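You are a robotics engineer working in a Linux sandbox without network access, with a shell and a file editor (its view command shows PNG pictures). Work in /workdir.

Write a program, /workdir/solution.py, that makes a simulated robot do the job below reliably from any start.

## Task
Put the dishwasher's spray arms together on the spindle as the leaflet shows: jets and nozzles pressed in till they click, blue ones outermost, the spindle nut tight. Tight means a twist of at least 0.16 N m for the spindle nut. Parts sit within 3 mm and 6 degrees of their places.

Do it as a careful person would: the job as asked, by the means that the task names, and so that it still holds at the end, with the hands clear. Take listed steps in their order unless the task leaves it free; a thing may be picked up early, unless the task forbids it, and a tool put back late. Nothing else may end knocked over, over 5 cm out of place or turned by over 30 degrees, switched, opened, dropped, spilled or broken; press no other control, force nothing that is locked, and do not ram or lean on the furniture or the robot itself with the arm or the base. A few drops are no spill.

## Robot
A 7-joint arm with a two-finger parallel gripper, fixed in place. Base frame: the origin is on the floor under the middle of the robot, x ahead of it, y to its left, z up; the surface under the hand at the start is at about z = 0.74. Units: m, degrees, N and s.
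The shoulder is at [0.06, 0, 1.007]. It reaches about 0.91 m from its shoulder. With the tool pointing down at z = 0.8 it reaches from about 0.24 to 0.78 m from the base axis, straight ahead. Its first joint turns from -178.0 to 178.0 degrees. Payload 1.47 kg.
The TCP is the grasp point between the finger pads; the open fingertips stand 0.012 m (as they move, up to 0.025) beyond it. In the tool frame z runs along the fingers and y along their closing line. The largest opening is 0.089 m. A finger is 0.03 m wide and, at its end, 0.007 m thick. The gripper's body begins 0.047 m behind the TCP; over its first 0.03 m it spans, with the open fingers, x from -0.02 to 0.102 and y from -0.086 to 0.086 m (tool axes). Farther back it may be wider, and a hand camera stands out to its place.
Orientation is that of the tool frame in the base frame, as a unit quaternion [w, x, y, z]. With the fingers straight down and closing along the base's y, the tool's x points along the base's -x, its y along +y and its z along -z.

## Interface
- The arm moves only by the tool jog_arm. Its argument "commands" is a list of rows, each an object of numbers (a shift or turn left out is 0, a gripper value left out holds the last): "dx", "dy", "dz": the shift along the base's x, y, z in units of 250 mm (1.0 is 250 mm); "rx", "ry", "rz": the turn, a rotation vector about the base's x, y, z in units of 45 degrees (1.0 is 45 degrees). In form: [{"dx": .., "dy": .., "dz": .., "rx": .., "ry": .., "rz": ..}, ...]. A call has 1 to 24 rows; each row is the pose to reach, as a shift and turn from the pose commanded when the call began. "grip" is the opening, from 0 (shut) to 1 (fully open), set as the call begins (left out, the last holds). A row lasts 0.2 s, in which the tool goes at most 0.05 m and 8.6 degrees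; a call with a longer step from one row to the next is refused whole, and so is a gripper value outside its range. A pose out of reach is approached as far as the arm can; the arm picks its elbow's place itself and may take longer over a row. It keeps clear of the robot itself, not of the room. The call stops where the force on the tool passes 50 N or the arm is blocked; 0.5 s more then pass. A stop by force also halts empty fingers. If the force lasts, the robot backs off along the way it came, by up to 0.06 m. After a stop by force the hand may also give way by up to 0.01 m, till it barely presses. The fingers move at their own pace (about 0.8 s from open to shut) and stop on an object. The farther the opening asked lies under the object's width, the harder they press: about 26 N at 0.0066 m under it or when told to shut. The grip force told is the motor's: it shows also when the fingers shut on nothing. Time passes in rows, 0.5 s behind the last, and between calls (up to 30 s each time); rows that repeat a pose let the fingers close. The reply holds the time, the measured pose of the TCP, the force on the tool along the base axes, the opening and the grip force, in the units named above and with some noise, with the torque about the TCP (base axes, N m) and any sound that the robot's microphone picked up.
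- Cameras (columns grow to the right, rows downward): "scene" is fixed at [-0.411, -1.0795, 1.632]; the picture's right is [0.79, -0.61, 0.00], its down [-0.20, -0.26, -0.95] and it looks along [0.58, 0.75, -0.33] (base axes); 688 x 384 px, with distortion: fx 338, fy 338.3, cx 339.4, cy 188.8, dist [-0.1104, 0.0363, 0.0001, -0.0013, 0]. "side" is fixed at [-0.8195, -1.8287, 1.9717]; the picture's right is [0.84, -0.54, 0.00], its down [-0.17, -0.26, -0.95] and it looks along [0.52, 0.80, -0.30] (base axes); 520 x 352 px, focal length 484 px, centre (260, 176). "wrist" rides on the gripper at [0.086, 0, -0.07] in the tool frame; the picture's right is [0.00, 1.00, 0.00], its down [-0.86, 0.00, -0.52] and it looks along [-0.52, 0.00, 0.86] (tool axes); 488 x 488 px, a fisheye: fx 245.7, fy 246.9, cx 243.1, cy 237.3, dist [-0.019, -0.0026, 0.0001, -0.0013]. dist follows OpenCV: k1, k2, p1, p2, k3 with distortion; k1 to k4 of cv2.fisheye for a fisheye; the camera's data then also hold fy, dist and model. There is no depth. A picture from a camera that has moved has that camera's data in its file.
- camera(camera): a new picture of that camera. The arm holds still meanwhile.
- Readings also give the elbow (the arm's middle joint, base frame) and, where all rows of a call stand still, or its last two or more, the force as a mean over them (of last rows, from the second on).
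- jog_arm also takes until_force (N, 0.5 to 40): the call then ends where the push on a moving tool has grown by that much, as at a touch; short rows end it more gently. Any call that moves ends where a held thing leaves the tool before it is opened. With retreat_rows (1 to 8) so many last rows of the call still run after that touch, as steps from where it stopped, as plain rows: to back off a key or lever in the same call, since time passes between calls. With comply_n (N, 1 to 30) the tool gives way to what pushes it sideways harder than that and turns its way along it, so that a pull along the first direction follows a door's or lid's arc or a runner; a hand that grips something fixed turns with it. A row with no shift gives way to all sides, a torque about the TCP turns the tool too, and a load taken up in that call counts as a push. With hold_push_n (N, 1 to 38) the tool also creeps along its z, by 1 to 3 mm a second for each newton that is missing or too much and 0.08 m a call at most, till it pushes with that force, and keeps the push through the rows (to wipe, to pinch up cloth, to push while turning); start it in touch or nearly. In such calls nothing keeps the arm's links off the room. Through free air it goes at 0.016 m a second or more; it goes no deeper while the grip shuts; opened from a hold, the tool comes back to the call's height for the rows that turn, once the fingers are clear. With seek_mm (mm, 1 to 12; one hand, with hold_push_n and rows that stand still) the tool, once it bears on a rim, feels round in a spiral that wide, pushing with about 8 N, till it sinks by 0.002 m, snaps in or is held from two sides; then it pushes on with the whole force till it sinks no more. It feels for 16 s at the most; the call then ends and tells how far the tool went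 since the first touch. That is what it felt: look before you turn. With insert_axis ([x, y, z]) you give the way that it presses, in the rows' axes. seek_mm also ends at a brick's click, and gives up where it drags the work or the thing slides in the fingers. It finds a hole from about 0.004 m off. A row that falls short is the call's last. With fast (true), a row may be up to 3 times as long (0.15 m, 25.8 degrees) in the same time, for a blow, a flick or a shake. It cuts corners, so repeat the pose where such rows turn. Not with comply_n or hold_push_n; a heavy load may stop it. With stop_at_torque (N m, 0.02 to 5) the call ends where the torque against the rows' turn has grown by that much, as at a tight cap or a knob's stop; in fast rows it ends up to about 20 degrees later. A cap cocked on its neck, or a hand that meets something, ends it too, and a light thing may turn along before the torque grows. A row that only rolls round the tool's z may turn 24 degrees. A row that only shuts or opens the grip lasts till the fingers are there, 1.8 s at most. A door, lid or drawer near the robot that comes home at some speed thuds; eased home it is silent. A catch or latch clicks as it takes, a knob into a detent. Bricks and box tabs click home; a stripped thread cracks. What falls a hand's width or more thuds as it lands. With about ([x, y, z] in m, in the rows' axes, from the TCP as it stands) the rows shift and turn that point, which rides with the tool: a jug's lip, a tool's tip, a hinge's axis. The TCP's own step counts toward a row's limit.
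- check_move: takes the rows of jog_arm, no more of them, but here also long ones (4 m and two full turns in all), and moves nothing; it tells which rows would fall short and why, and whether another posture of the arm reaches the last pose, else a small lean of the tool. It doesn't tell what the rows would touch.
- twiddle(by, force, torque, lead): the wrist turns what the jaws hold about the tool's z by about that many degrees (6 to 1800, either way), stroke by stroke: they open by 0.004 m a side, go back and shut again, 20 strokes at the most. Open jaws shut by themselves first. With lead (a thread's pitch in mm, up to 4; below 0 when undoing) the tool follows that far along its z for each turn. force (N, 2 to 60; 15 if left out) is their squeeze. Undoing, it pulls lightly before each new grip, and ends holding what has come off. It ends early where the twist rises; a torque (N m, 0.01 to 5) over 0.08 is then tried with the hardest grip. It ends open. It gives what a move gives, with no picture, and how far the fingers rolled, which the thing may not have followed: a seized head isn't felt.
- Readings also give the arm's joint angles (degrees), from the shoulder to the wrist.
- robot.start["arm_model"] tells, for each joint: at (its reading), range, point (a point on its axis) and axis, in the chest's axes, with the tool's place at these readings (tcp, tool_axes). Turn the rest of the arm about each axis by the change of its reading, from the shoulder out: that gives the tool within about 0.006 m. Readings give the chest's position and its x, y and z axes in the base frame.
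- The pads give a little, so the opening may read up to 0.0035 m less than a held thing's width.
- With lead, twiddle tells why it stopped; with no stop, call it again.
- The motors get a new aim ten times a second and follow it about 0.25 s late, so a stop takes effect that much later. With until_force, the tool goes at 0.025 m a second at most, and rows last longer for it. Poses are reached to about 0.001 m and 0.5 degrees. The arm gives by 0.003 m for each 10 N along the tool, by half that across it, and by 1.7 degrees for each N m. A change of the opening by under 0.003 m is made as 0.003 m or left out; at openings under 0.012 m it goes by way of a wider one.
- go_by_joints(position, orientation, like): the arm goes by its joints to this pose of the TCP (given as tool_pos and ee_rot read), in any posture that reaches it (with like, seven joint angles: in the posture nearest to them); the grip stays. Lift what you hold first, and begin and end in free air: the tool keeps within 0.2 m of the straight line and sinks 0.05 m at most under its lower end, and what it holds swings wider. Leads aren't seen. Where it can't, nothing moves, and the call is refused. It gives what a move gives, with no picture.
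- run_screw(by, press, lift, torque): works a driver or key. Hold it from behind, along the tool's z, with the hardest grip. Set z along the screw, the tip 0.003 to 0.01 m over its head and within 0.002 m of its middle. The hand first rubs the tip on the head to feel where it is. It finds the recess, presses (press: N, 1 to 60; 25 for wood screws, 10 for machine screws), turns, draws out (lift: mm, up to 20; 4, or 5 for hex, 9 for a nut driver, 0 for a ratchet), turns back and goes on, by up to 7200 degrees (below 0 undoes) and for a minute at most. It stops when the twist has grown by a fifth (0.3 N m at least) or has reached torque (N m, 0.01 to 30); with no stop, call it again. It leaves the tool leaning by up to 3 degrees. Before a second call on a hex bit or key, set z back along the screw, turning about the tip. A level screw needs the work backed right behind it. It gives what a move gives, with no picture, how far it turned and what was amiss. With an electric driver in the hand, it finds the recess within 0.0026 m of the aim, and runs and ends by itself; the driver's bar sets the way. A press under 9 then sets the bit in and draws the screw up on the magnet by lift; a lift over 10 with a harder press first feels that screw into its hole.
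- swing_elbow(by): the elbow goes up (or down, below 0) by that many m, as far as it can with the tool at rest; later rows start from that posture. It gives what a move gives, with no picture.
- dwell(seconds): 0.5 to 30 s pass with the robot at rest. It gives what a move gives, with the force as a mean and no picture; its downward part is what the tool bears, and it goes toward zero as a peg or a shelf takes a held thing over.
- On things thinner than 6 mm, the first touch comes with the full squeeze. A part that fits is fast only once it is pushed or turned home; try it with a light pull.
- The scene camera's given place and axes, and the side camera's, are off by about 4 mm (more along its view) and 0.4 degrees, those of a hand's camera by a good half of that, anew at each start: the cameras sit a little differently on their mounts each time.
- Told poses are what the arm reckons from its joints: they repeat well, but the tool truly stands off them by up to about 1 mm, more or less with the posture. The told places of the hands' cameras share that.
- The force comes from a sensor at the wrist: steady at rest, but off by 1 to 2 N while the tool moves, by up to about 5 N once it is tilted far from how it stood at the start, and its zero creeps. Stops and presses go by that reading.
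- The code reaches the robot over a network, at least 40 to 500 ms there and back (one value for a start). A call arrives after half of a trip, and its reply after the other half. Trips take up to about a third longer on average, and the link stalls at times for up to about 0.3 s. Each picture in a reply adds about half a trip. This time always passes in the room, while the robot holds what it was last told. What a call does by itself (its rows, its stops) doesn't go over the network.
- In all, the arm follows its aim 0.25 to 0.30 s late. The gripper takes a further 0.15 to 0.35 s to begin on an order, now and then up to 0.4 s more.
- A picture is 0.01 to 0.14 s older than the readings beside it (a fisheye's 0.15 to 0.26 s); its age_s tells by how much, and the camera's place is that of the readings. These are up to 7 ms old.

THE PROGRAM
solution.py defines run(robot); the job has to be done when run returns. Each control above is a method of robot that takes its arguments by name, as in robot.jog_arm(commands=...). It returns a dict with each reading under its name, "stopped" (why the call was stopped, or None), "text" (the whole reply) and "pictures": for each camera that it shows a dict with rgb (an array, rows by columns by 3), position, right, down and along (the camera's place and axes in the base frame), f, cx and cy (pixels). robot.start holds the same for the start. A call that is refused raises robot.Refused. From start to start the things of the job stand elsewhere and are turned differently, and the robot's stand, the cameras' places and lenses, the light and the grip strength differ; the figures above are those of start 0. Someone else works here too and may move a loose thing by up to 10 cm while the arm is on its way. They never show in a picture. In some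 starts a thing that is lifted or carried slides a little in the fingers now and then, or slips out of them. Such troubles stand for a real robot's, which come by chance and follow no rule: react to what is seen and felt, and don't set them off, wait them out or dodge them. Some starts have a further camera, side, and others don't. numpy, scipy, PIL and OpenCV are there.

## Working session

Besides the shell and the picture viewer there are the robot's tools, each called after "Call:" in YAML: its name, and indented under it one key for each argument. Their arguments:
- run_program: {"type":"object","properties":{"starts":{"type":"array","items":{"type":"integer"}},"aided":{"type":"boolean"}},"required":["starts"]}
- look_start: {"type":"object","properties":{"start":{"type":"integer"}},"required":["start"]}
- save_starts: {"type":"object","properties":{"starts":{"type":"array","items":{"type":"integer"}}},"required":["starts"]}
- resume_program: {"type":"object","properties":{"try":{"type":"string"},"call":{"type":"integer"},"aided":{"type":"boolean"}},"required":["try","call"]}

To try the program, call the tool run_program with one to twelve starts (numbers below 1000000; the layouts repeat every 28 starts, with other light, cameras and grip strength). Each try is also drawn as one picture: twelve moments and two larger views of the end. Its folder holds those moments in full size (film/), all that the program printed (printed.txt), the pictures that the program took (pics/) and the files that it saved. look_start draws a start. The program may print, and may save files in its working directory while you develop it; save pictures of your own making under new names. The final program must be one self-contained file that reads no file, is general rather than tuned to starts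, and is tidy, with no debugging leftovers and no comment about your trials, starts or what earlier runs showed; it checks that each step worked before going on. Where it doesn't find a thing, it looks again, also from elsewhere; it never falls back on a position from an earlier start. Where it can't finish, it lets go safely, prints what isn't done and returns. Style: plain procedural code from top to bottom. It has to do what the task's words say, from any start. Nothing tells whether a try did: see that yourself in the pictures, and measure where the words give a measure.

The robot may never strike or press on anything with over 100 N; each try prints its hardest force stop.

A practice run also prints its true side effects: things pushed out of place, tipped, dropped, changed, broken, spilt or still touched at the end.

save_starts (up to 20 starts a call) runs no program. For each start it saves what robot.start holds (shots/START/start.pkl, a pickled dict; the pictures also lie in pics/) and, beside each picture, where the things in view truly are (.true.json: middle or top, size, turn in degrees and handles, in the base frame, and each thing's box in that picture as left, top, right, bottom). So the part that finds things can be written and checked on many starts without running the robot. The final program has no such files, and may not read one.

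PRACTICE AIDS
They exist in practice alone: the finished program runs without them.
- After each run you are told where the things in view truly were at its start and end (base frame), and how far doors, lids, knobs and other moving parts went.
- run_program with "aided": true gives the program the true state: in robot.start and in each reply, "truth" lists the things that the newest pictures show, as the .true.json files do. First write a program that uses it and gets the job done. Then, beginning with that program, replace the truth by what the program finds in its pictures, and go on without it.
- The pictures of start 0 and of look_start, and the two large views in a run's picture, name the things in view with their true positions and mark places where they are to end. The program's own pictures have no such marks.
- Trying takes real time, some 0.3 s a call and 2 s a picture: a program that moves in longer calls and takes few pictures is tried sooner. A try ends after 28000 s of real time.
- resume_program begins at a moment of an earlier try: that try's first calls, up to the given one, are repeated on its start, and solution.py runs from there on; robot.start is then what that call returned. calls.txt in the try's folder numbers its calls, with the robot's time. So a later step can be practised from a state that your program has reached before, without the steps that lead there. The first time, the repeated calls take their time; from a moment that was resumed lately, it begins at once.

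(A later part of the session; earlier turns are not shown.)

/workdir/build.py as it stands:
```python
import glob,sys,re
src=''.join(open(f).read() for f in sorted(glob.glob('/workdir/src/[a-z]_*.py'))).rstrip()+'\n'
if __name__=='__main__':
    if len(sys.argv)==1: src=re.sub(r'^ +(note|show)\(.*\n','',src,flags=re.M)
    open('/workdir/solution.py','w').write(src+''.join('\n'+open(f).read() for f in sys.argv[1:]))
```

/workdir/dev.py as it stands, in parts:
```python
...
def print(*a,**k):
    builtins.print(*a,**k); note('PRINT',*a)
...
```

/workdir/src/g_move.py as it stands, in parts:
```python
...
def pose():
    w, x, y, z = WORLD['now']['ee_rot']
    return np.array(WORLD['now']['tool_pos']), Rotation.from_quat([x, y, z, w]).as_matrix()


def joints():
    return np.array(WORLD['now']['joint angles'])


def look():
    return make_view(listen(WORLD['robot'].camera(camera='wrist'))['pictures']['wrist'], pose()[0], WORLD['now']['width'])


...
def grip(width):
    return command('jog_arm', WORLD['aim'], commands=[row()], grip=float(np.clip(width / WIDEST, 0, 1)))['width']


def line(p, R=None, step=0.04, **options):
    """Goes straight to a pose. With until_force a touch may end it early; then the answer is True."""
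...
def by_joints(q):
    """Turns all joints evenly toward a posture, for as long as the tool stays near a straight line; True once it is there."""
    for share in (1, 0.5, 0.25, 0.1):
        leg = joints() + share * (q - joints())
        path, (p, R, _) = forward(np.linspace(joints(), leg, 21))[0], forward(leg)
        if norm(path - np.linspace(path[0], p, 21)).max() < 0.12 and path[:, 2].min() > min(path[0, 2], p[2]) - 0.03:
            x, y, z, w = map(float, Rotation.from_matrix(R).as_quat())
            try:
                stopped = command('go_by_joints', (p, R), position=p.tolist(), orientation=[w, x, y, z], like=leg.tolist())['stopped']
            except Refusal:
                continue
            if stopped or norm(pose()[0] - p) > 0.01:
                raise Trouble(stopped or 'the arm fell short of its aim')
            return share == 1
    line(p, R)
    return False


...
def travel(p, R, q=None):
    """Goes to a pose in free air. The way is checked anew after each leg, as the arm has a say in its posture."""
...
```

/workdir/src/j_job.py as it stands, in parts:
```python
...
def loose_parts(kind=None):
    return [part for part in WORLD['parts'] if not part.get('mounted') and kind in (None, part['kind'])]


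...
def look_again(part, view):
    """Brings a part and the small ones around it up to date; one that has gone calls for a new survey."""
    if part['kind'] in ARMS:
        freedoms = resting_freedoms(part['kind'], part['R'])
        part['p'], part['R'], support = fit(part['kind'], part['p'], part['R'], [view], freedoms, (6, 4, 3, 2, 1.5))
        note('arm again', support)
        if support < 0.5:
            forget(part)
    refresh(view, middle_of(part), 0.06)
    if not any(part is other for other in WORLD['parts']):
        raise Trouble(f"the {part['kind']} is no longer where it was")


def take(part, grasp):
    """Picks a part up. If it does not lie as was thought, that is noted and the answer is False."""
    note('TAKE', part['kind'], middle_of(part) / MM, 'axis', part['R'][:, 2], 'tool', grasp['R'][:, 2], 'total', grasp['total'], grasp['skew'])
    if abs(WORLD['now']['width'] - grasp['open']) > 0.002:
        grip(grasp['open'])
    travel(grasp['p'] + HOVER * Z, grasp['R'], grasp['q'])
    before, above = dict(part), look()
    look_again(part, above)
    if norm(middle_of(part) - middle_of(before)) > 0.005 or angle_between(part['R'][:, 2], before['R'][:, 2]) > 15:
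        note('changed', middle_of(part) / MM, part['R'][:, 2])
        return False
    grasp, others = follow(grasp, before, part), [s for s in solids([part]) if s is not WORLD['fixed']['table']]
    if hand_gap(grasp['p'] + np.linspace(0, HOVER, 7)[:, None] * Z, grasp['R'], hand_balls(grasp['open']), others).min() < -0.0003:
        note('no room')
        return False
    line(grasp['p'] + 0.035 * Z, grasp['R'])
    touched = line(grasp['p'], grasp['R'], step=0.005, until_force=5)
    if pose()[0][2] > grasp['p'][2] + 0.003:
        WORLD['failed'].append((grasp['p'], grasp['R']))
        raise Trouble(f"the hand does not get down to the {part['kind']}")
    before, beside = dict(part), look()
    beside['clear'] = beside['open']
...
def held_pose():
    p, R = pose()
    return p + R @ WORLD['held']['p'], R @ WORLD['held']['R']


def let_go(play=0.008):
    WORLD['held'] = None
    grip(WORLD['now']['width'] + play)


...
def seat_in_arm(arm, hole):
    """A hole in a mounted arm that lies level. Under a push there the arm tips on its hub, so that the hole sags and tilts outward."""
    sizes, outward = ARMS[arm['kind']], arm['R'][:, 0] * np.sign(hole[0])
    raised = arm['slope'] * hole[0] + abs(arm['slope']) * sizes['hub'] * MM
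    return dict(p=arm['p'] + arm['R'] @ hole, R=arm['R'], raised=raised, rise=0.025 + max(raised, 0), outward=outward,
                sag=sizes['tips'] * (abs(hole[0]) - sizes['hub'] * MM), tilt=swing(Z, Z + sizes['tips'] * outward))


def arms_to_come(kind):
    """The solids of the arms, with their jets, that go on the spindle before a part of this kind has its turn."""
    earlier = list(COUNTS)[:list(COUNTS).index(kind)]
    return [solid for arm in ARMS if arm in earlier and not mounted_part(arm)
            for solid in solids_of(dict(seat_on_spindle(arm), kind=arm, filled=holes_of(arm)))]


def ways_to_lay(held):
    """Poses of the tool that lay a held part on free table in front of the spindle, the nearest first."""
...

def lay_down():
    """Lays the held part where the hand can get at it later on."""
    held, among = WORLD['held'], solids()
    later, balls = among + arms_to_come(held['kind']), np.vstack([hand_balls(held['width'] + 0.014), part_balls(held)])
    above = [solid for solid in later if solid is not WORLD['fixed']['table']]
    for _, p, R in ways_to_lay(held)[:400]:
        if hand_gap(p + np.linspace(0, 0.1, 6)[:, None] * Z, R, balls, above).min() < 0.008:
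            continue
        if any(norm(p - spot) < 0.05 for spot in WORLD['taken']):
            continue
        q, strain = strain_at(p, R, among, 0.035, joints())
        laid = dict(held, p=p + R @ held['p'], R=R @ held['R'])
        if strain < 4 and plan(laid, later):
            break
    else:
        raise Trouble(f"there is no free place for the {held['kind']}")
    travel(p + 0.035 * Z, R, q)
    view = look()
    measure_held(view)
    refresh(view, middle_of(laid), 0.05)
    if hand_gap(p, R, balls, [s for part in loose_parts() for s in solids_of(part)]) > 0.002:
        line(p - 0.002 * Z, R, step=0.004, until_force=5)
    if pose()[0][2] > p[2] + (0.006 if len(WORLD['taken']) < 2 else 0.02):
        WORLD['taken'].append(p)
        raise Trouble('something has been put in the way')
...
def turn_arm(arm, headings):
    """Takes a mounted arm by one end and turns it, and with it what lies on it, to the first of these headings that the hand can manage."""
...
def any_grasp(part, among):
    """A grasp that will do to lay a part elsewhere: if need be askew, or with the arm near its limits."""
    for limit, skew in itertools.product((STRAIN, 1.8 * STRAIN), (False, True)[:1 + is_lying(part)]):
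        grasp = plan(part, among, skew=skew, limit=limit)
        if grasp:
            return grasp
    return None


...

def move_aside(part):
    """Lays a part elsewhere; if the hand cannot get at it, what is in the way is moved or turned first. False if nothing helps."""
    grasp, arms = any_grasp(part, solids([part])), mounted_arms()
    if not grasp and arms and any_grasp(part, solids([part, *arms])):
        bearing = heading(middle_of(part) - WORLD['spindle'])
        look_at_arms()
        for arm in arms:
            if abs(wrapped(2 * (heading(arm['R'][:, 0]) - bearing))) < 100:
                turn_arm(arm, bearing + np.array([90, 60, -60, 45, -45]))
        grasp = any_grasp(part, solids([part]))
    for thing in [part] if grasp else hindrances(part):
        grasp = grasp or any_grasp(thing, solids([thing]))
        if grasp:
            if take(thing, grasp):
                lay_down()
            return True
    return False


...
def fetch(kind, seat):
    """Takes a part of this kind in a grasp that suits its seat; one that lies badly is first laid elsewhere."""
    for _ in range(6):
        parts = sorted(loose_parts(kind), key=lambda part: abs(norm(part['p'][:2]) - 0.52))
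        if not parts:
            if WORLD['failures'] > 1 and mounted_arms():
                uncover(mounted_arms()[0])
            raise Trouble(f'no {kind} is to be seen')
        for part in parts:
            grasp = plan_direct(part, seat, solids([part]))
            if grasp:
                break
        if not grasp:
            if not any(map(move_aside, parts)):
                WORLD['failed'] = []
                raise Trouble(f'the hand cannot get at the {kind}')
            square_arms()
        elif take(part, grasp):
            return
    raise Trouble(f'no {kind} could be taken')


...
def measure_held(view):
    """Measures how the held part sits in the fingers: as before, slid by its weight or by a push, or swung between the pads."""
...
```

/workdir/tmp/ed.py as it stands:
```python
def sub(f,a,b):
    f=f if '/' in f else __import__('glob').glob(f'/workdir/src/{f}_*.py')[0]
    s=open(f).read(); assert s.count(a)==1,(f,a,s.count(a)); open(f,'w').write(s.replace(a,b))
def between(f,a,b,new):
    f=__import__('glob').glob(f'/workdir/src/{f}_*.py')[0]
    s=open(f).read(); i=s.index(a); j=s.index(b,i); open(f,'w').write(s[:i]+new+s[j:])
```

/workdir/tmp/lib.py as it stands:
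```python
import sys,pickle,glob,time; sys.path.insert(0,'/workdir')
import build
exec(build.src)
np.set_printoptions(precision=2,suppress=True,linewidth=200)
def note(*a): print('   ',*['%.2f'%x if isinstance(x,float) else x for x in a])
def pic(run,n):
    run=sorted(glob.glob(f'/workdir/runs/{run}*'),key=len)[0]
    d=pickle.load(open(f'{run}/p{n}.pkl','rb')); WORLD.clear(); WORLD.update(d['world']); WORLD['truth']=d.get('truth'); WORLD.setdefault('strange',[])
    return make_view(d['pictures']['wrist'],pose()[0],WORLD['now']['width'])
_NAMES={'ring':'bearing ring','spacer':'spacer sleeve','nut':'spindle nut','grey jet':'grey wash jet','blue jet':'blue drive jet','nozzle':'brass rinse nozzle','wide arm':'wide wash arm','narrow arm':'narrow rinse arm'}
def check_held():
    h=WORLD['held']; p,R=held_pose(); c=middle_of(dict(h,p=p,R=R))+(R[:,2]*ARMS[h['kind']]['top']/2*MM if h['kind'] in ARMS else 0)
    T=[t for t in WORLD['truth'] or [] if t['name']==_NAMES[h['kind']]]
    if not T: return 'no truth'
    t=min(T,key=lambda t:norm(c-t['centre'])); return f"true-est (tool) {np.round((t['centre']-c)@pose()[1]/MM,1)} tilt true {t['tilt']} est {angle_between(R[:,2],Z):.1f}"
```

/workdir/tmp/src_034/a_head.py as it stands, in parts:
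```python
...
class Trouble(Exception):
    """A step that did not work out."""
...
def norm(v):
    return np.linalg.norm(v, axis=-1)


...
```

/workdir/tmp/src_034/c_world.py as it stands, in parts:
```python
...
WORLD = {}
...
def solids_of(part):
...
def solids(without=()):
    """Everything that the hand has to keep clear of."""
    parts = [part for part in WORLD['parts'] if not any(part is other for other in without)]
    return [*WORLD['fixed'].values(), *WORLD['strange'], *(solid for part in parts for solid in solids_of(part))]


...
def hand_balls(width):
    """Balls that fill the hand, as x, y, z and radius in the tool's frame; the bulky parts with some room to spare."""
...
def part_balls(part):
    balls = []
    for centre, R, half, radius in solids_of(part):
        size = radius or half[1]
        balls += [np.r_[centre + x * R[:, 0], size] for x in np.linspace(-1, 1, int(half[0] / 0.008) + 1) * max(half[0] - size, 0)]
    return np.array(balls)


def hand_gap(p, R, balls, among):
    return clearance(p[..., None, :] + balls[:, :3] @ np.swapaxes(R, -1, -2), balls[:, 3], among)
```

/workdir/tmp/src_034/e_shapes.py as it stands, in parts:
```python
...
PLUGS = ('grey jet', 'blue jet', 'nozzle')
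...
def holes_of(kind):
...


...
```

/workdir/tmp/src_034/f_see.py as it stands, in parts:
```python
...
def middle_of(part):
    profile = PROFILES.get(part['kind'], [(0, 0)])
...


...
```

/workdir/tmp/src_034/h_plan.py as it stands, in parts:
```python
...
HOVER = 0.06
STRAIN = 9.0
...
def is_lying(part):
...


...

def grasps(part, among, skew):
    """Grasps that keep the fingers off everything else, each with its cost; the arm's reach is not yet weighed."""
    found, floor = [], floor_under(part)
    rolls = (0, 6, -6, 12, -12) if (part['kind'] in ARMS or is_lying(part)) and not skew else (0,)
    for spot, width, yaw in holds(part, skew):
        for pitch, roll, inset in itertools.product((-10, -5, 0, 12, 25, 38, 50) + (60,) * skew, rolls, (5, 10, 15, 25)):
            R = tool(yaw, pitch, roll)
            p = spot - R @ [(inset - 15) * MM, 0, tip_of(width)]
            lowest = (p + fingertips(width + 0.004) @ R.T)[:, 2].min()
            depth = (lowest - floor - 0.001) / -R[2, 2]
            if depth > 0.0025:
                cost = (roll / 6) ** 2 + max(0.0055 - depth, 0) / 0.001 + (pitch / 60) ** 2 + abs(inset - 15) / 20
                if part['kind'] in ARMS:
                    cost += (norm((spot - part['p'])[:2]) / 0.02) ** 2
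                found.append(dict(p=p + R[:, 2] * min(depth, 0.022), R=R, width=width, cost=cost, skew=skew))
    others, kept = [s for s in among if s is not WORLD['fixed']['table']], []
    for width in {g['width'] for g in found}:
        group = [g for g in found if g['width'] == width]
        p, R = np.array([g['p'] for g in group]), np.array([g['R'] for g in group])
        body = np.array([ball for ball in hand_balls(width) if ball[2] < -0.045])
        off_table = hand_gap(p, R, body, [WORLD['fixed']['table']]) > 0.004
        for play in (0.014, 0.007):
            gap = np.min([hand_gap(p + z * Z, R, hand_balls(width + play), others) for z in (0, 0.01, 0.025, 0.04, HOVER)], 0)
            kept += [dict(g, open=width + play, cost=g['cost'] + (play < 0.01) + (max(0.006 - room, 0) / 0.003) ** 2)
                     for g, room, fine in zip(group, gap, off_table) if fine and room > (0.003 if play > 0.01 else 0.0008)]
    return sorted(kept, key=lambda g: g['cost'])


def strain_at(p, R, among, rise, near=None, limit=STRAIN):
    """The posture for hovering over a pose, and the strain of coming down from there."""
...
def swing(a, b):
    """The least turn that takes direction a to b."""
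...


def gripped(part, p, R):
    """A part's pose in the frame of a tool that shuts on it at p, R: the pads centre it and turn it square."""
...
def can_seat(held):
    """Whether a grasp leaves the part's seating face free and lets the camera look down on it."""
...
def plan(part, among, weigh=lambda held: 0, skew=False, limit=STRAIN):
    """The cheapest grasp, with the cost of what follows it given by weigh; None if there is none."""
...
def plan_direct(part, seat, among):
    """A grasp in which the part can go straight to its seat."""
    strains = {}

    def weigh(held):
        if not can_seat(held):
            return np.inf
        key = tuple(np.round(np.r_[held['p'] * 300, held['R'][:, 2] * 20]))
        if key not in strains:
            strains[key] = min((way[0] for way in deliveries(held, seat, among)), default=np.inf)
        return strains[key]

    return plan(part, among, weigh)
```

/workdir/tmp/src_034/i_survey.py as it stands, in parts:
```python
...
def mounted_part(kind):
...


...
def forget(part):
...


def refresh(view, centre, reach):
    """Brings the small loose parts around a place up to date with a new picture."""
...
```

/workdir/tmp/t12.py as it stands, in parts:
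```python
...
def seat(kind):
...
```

```bash
cd /workdir; cat tmp/ed.py; cat > tmp/e80.py <<'E'
exec(open('/workdir/tmp/ed.py').read())
sub('h','''        off_table = hand_gap(p, R, body, [WORLD['fixed']['table']]) > 0.004
        for play in (0.014, 0.007):
            gap = np.min([hand_gap(p + z * Z, R, hand_balls(width + play), others) for z in (0, 0.01, 0.025, 0.04, HOVER)], 0)
''','''        off_table = hand_gap(p, R, body, [WORLD['fixed']['table']]) > 0.004
        shut = lift_gap(p, R, width, others) + 0.001
        for play in (0.014, 0.007):
            gap = np.minimum(lift_gap(p, R, width + play, others), shut + 0.002 * (play > 0.01))
''')
sub('h','''def grasps(part, among, skew):''','''def lift_gap(p, R, width, among):
    """The least room that the hand has at this opening, between a grasp and hovering over it."""
    return np.min([hand_gap(p + z * Z, R, hand_balls(width), among) for z in (0, 0.01, 0.025, 0.04, HOVER)], 0)


def grasps(part, among, skew):''')
sub('j','''    if hand_gap(grasp['p'] + np.linspace(0, HOVER, 7)[:, None] * Z, grasp['R'], hand_balls(grasp['open']), others).min() < -0.0003:
''','''    if min(lift_gap(grasp['p'], grasp['R'], grasp['open'], others), lift_gap(grasp['p'], grasp['R'], grasp['width'], others) + 0.001) < -0.0003:
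''')
sub('j','''            forget(part)
            WORLD['held'] = dict(gripped(part, *pose()), width=WORLD['now']['width'])
            line(WORLD['aim'][0] + HOVER * Z)
            return True
        grip(grasp['open'])
''','''            low, WORLD['held'] = WORLD['aim'][0], dict(gripped(part, *pose()), width=WORLD['now']['width'])
            if not line(low + HOVER * Z, until_force=15):
                forget(part)
                return True
            line(low, step=0.005)
            WORLD['held'] = None
        grip(grasp['open'])
''')
sub('j','''    """Picks a part up. If it does not lie as was thought, that is noted and the answer is False."""''','''    """Picks a part up. If it does not lie as was thought, or catches on the way up, it is left and the answer is False."""''')
between('j','def lay_down():','    travel(p + 0.035 * Z, R, q)','''def settled(kind, p, R):
    """A part as it comes to rest when it is let go just over the table."""
    part = dict(kind=kind, p=p, R=R, merit=0)
    axis, middle = R[:, 2], middle_of(part)
    turn = swing(axis, axis * [1, 1, 0] if is_lying(part) else Z * np.sign(axis[2]))
    return dict(part, p=middle + turn @ (p - middle), R=turn @ R)


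def place_to_lay(held):
    """A pose and a posture that lay the held part where the hand can get at it later on; if possible, so that it can go straight to its seat."""
    among, fallback, tried = solids(), None, 0
    later, balls = among + arms_to_come(held['kind']), np.vstack([hand_balls(held['width'] + 0.014), part_balls(held)])
    above = [solid for solid in later if solid is not WORLD['fixed']['table']]
    for _, p, R in ways_to_lay(held)[:600]:
        if any(norm(p - spot) < 0.05 for spot in WORLD['taken']) or hand_gap(p + np.linspace(0, 0.1, 6)[:, None] * Z, R, balls, above).min() < 0.008:
            continue
        q, strain = strain_at(p, R, among, 0.035, joints())
        laid = settled(held['kind'], p + R @ held['p'], R @ held['R'])
        if strain < 4 and plan(laid, later, lambda again: 0 if can_seat(again) else np.inf, limit=STRAIN / 2):
            return p, R, q
        if strain < 4 and not fallback and plan(laid, later):
            fallback = p, R, q
        tried += bool(fallback)
        if tried > 80:
            break
    if not fallback:
        raise Trouble(f"there is no free place for the {held['kind']}")
    return fallback


def lay_down():
    """Lays the held part on free table."""
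    held = WORLD['held']
    p, R, q = place_to_lay(held)
''')
E
python3 tmp/e80.py; grep -n "def lay_down" -A28 src/j_job.py
```

```text
def sub(f,a,b):
    f=f if '/' in f else __import__('glob').glob(f'/workdir/src/{f}_*.py')[0]
    s=open(f).read(); assert s.count(a)==1,(f,a,s.count(a)); open(f,'w').write(s.replace(a,b))
def between(f,a,b,new):
    f=__import__('glob').glob(f'/workdir/src/{f}_*.py')[0]
    s=open(f).read(); i=s.index(a); j=s.index(b,i); open(f,'w').write(s[:i]+new+s[j:])
166:def lay_down():
167-    """Lays the held part on free table."""
168-    held = WORLD['held']
169-    p, R, q = place_to_lay(held)
170-    travel(p + 0.035 * Z, R, q)
171-    view = look()
172-    measure_held(view)
173-    refresh(view, middle_of(laid), 0.05)
174-    if hand_gap(p, R, balls, [s for part in loose_parts() for s in solids_of(part)]) > 0.002:
175-        line(p - 0.002 * Z, R, step=0.004, until_force=5)
176-    if pose()[0][2] > p[2] + (0.006 if len(WORLD['taken']) < 2 else 0.02):
177-        WORLD['taken'].append(p)
178-        raise Trouble('something has been put in the way')
179-    WORLD['taken'] = []
180-    p, R = held_pose()
181-    let_go(0.012)
182-    WORLD['parts'].append(dict(kind=held['kind'], p=p, R=R, merit=0))
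183-    line(pose()[0] + 0.04 * Z)
184-
185-
186-def turn_arm(arm, headings):
187-    """Takes a mounted arm by one end and turns it, and with it what lies on it, to the first of these headings that the hand can manage."""
188-    axle, width, end = np.r_[arm['p'][:2], 0], girth(arm['kind']), (ARMS[arm['kind']]['reach'] - 20) * MM
189-    among, fixed, ways = solids([arm]), solids([arm, *stacked_on(arm)]), []
190-    hand, lifts = hand_balls(width + 0.016), np.linspace(0, 0.04, 3)[:, None] * Z
191-    for to in headings:
192-        by = wrapped(2 * (to - heading(arm['R'][:, 0]))) / 2
193-        sweep = rot(2, np.linspace(0, by, int(abs(by) / 8) + 2))
194-        for x, yaw, pitch in itertools.product((0.08, -0.08, 0.11, -0.11, end, -end), (0, 180), (0, 25, -10)):
```

```bash
cd /workdir; cat > tmp/e81.py <<'E'
exec(open('/workdir/tmp/ed.py').read())
sub('j','''            low, WORLD['held'] = WORLD['aim'][0], dict(gripped(part, *pose()), width=WORLD['now']['width'])
            if not line(low + HOVER * Z, until_force=15):
                forget(part)
                return True
            line(low, step=0.005)
            WORLD['held'] = None
''','''            forget(part)
            low, WORLD['held'] = WORLD['aim'][0], dict(gripped(part, *pose()), width=WORLD['now']['width'], origin=middle_of(part))
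            if not line(low + HOVER * Z, until_force=15):
                return True
            line(low, step=0.005)
            WORLD.update(held=None, parts=WORLD['parts'] + [part])
''')
between('j','def place_to_lay(held):','def turn_arm(','''def place_to_lay(held, seat):
    """A pose and a posture that lay the held part where the hand can get at it later on; if possible, so that it can go straight to its seat."""
    among, fallback, tried = solids(), None, 0
    later, balls = among + arms_to_come(held['kind']), np.vstack([hand_balls(held['width'] + 0.014), part_balls(held)])
    above = [solid for solid in later if solid is not WORLD['fixed']['table']]
    for _, p, R in ways_to_lay(held)[:600]:
        laid = settled(held['kind'], p + R @ held['p'], R @ held['R'])
        if any(norm(middle_of(laid) - spot) < 0.04 for spot in [held['origin'], *WORLD['taken']]):
            continue
        if hand_gap(p + np.linspace(0, 0.1, 6)[:, None] * Z, R, balls, above).min() < 0.008:
            continue
        q, strain = strain_at(p, R, among, 0.035, joints())
        if strain < 4 and plan_direct(laid, seat, later):
            return p, R, q
        if strain < 4 and not fallback and plan(laid, later):
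            fallback = p, R, q
        tried += bool(fallback)
        if tried > 80:
            break
    if not fallback:
        raise Trouble(f"there is no free place for the {held['kind']}")
    return fallback


def lay_down(seat=None):
    """Lays the held part on free table, with a view to the seat that it is to go to."""
    held = WORLD['held']
    p, R, q = place_to_lay(held, seat)
    travel(p + 0.035 * Z, R, q)
    view = look()
    measure_held(view)
    spot, balls = p + R @ middle_of(held), np.vstack([hand_balls(held['width'] + 0.014), part_balls(held)])
    refresh(view, spot, 0.05)
    if hand_gap(p, R, balls, [s for part in loose_parts() for s in solids_of(part)]) > 0.002:
        line(p - 0.002 * Z, R, step=0.004, until_force=5)
    if pose()[0][2] > p[2] + (0.006 if len(WORLD['taken']) < 2 else 0.02):
        WORLD['taken'].append(spot)
        raise Trouble('something has been put in the way')
    WORLD.update(taken=[], parts=WORLD['parts'] + [settled(held['kind'], *held_pose())])
    let_go(0.012)
    line(pose()[0] + 0.04 * Z)


''')
sub('j','''def move_aside(part):''','''def move_aside(part, seat=None):''')
sub('j','''                lay_down()
            return True''','''                lay_down(seat if thing is part else None)
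            return True''')
sub('j','''            if not any(map(move_aside, parts)):''','''            if not any(move_aside(part, seat) for part in parts):''')
sub('j','''    """A grasp that will do to lay a part elsewhere: if need be askew, or with the arm near its limits."""
    for limit, skew in itertools.product((STRAIN, 1.8 * STRAIN), (False, True)[:1 + is_lying(part)]):
        grasp = plan(part, among, skew=skew, limit=limit)
''','''    """A grasp that will do to lay a part elsewhere, upright if it has a flat face: if need be askew, or with the arm near its limits."""
    for limit, skew in itertools.product((STRAIN, 1.8 * STRAIN), (False, True)[:1 + is_lying(part)]):
        grasp = plan(part, among, lambda held: 5 * (part['kind'] not in PLUGS and abs(held['R'][2, 2]) < 0.55), skew, limit)
''')
sub('h','''    """A grasp in which the part can go straight to its seat."""''','''    """A grasp in which the part can go straight to its seat; to some seat, if none is given."""''')
sub('h','''            return np.inf
        key =''','''            return np.inf
        if not seat:
            return 0
        key =''')
sub('g','''    """Turns all joints evenly toward a posture, for as long as the tool stays near a straight line; True once it is there."""''',
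'''    """Turns all joints evenly toward a posture, for as long as the tool stays near a straight line; True once it is there.

    A short way that the robot will not go by its joints is gone in a straight line.
    """''')
sub('g','''        if norm(path - np.linspace(path[0], p, 21)).max() < 0.12 and path''','''        bow = norm(path - np.linspace(path[0], p, 21)).max()
        if bow < 0.12 and path''')
sub('g','''            except Refusal:
                continue
            if stopped or''','''            except Refusal:
                if bow > 0.01 or norm(leg - joints()) > 45:
                    continue
                stopped = line(p, R)
            if stopped or''')
E
python3 tmp/e81.py; cat > tmp/t72.py <<'E'
exec(open('/workdir/tmp/lib.py').read())
def note(*a): pass
v=pic('034_start54',390); WORLD['held']['origin']=np.array([0.534,-0.186,0.747])
arm=mounted_part('narrow arm'); seat=seat_in_arm(arm,holes_of('narrow arm')[2])
for s in (seat,None):
    t=time.time(); p,R,q=place_to_lay(WORLD['held'],s); laid=settled('nozzle',p+R@WORLD['held']['p'],R@WORLD['held']['R']); print(p,laid['R'][:,2],time.time()-t,plan_direct(laid,seat,solids())['total'])
v=pic('034_start54',406); WORLD['held']['origin']=np.array([0.5,-0.186,0.747])
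for s in (seat,None):
    t=time.time(); p,R,q=place_to_lay(WORLD['held'],s); laid=settled('nozzle',p+R@WORLD['held']['p'],R@WORLD['held']['R']); print(p,laid['R'][:,2],time.time()-t,plan_direct(laid,seat,solids())['total'])
v=pic('034_start49',423)
part=min(loose_parts('nozzle'),key=lambda p:norm(p['p'][:2]-[0.67,0.05])); print(part['p'])
t=time.time(); g=any_grasp(part,solids([part])); print(g and (g['p'],g['R'][:,0],g['R'][:,2],g['total'],g['skew'],g['width'],g['open']),time.time()-t)
E
python3 tmp/t72.py
```

```text
[ 0.48 -0.19  0.77] [ 0.87 -0.5  -0.  ] 0.6416945457458496 0.6855568384159743
[ 0.48 -0.19  0.77] [ 0.87 -0.5  -0.  ] 0.5413813591003418 0.6855568384159743
[ 0.46 -0.18  0.77] [ 0.87 -0.5  -0.  ] 0.7572495937347412 0.682630333571411
[ 0.46 -0.18  0.77] [ 0.87 -0.5  -0.  ] 0.828843355178833 0.682630333571411
[0.67 0.05 0.75]
(array([0.67, 0.05, 0.77]), array([-0.38, -0.9 ,  0.21]), array([-0.08, -0.19, -0.98]), np.float64(5.373099932637315), False, 0.015, 0.022) 0.617581844329834
```

```bash
cd /workdir; cp -r src tmp/src_035; python3 build.py dev.py; python3 -m pyflakes solution.py 2>/dev/null | head
```

```text
(no output)
```

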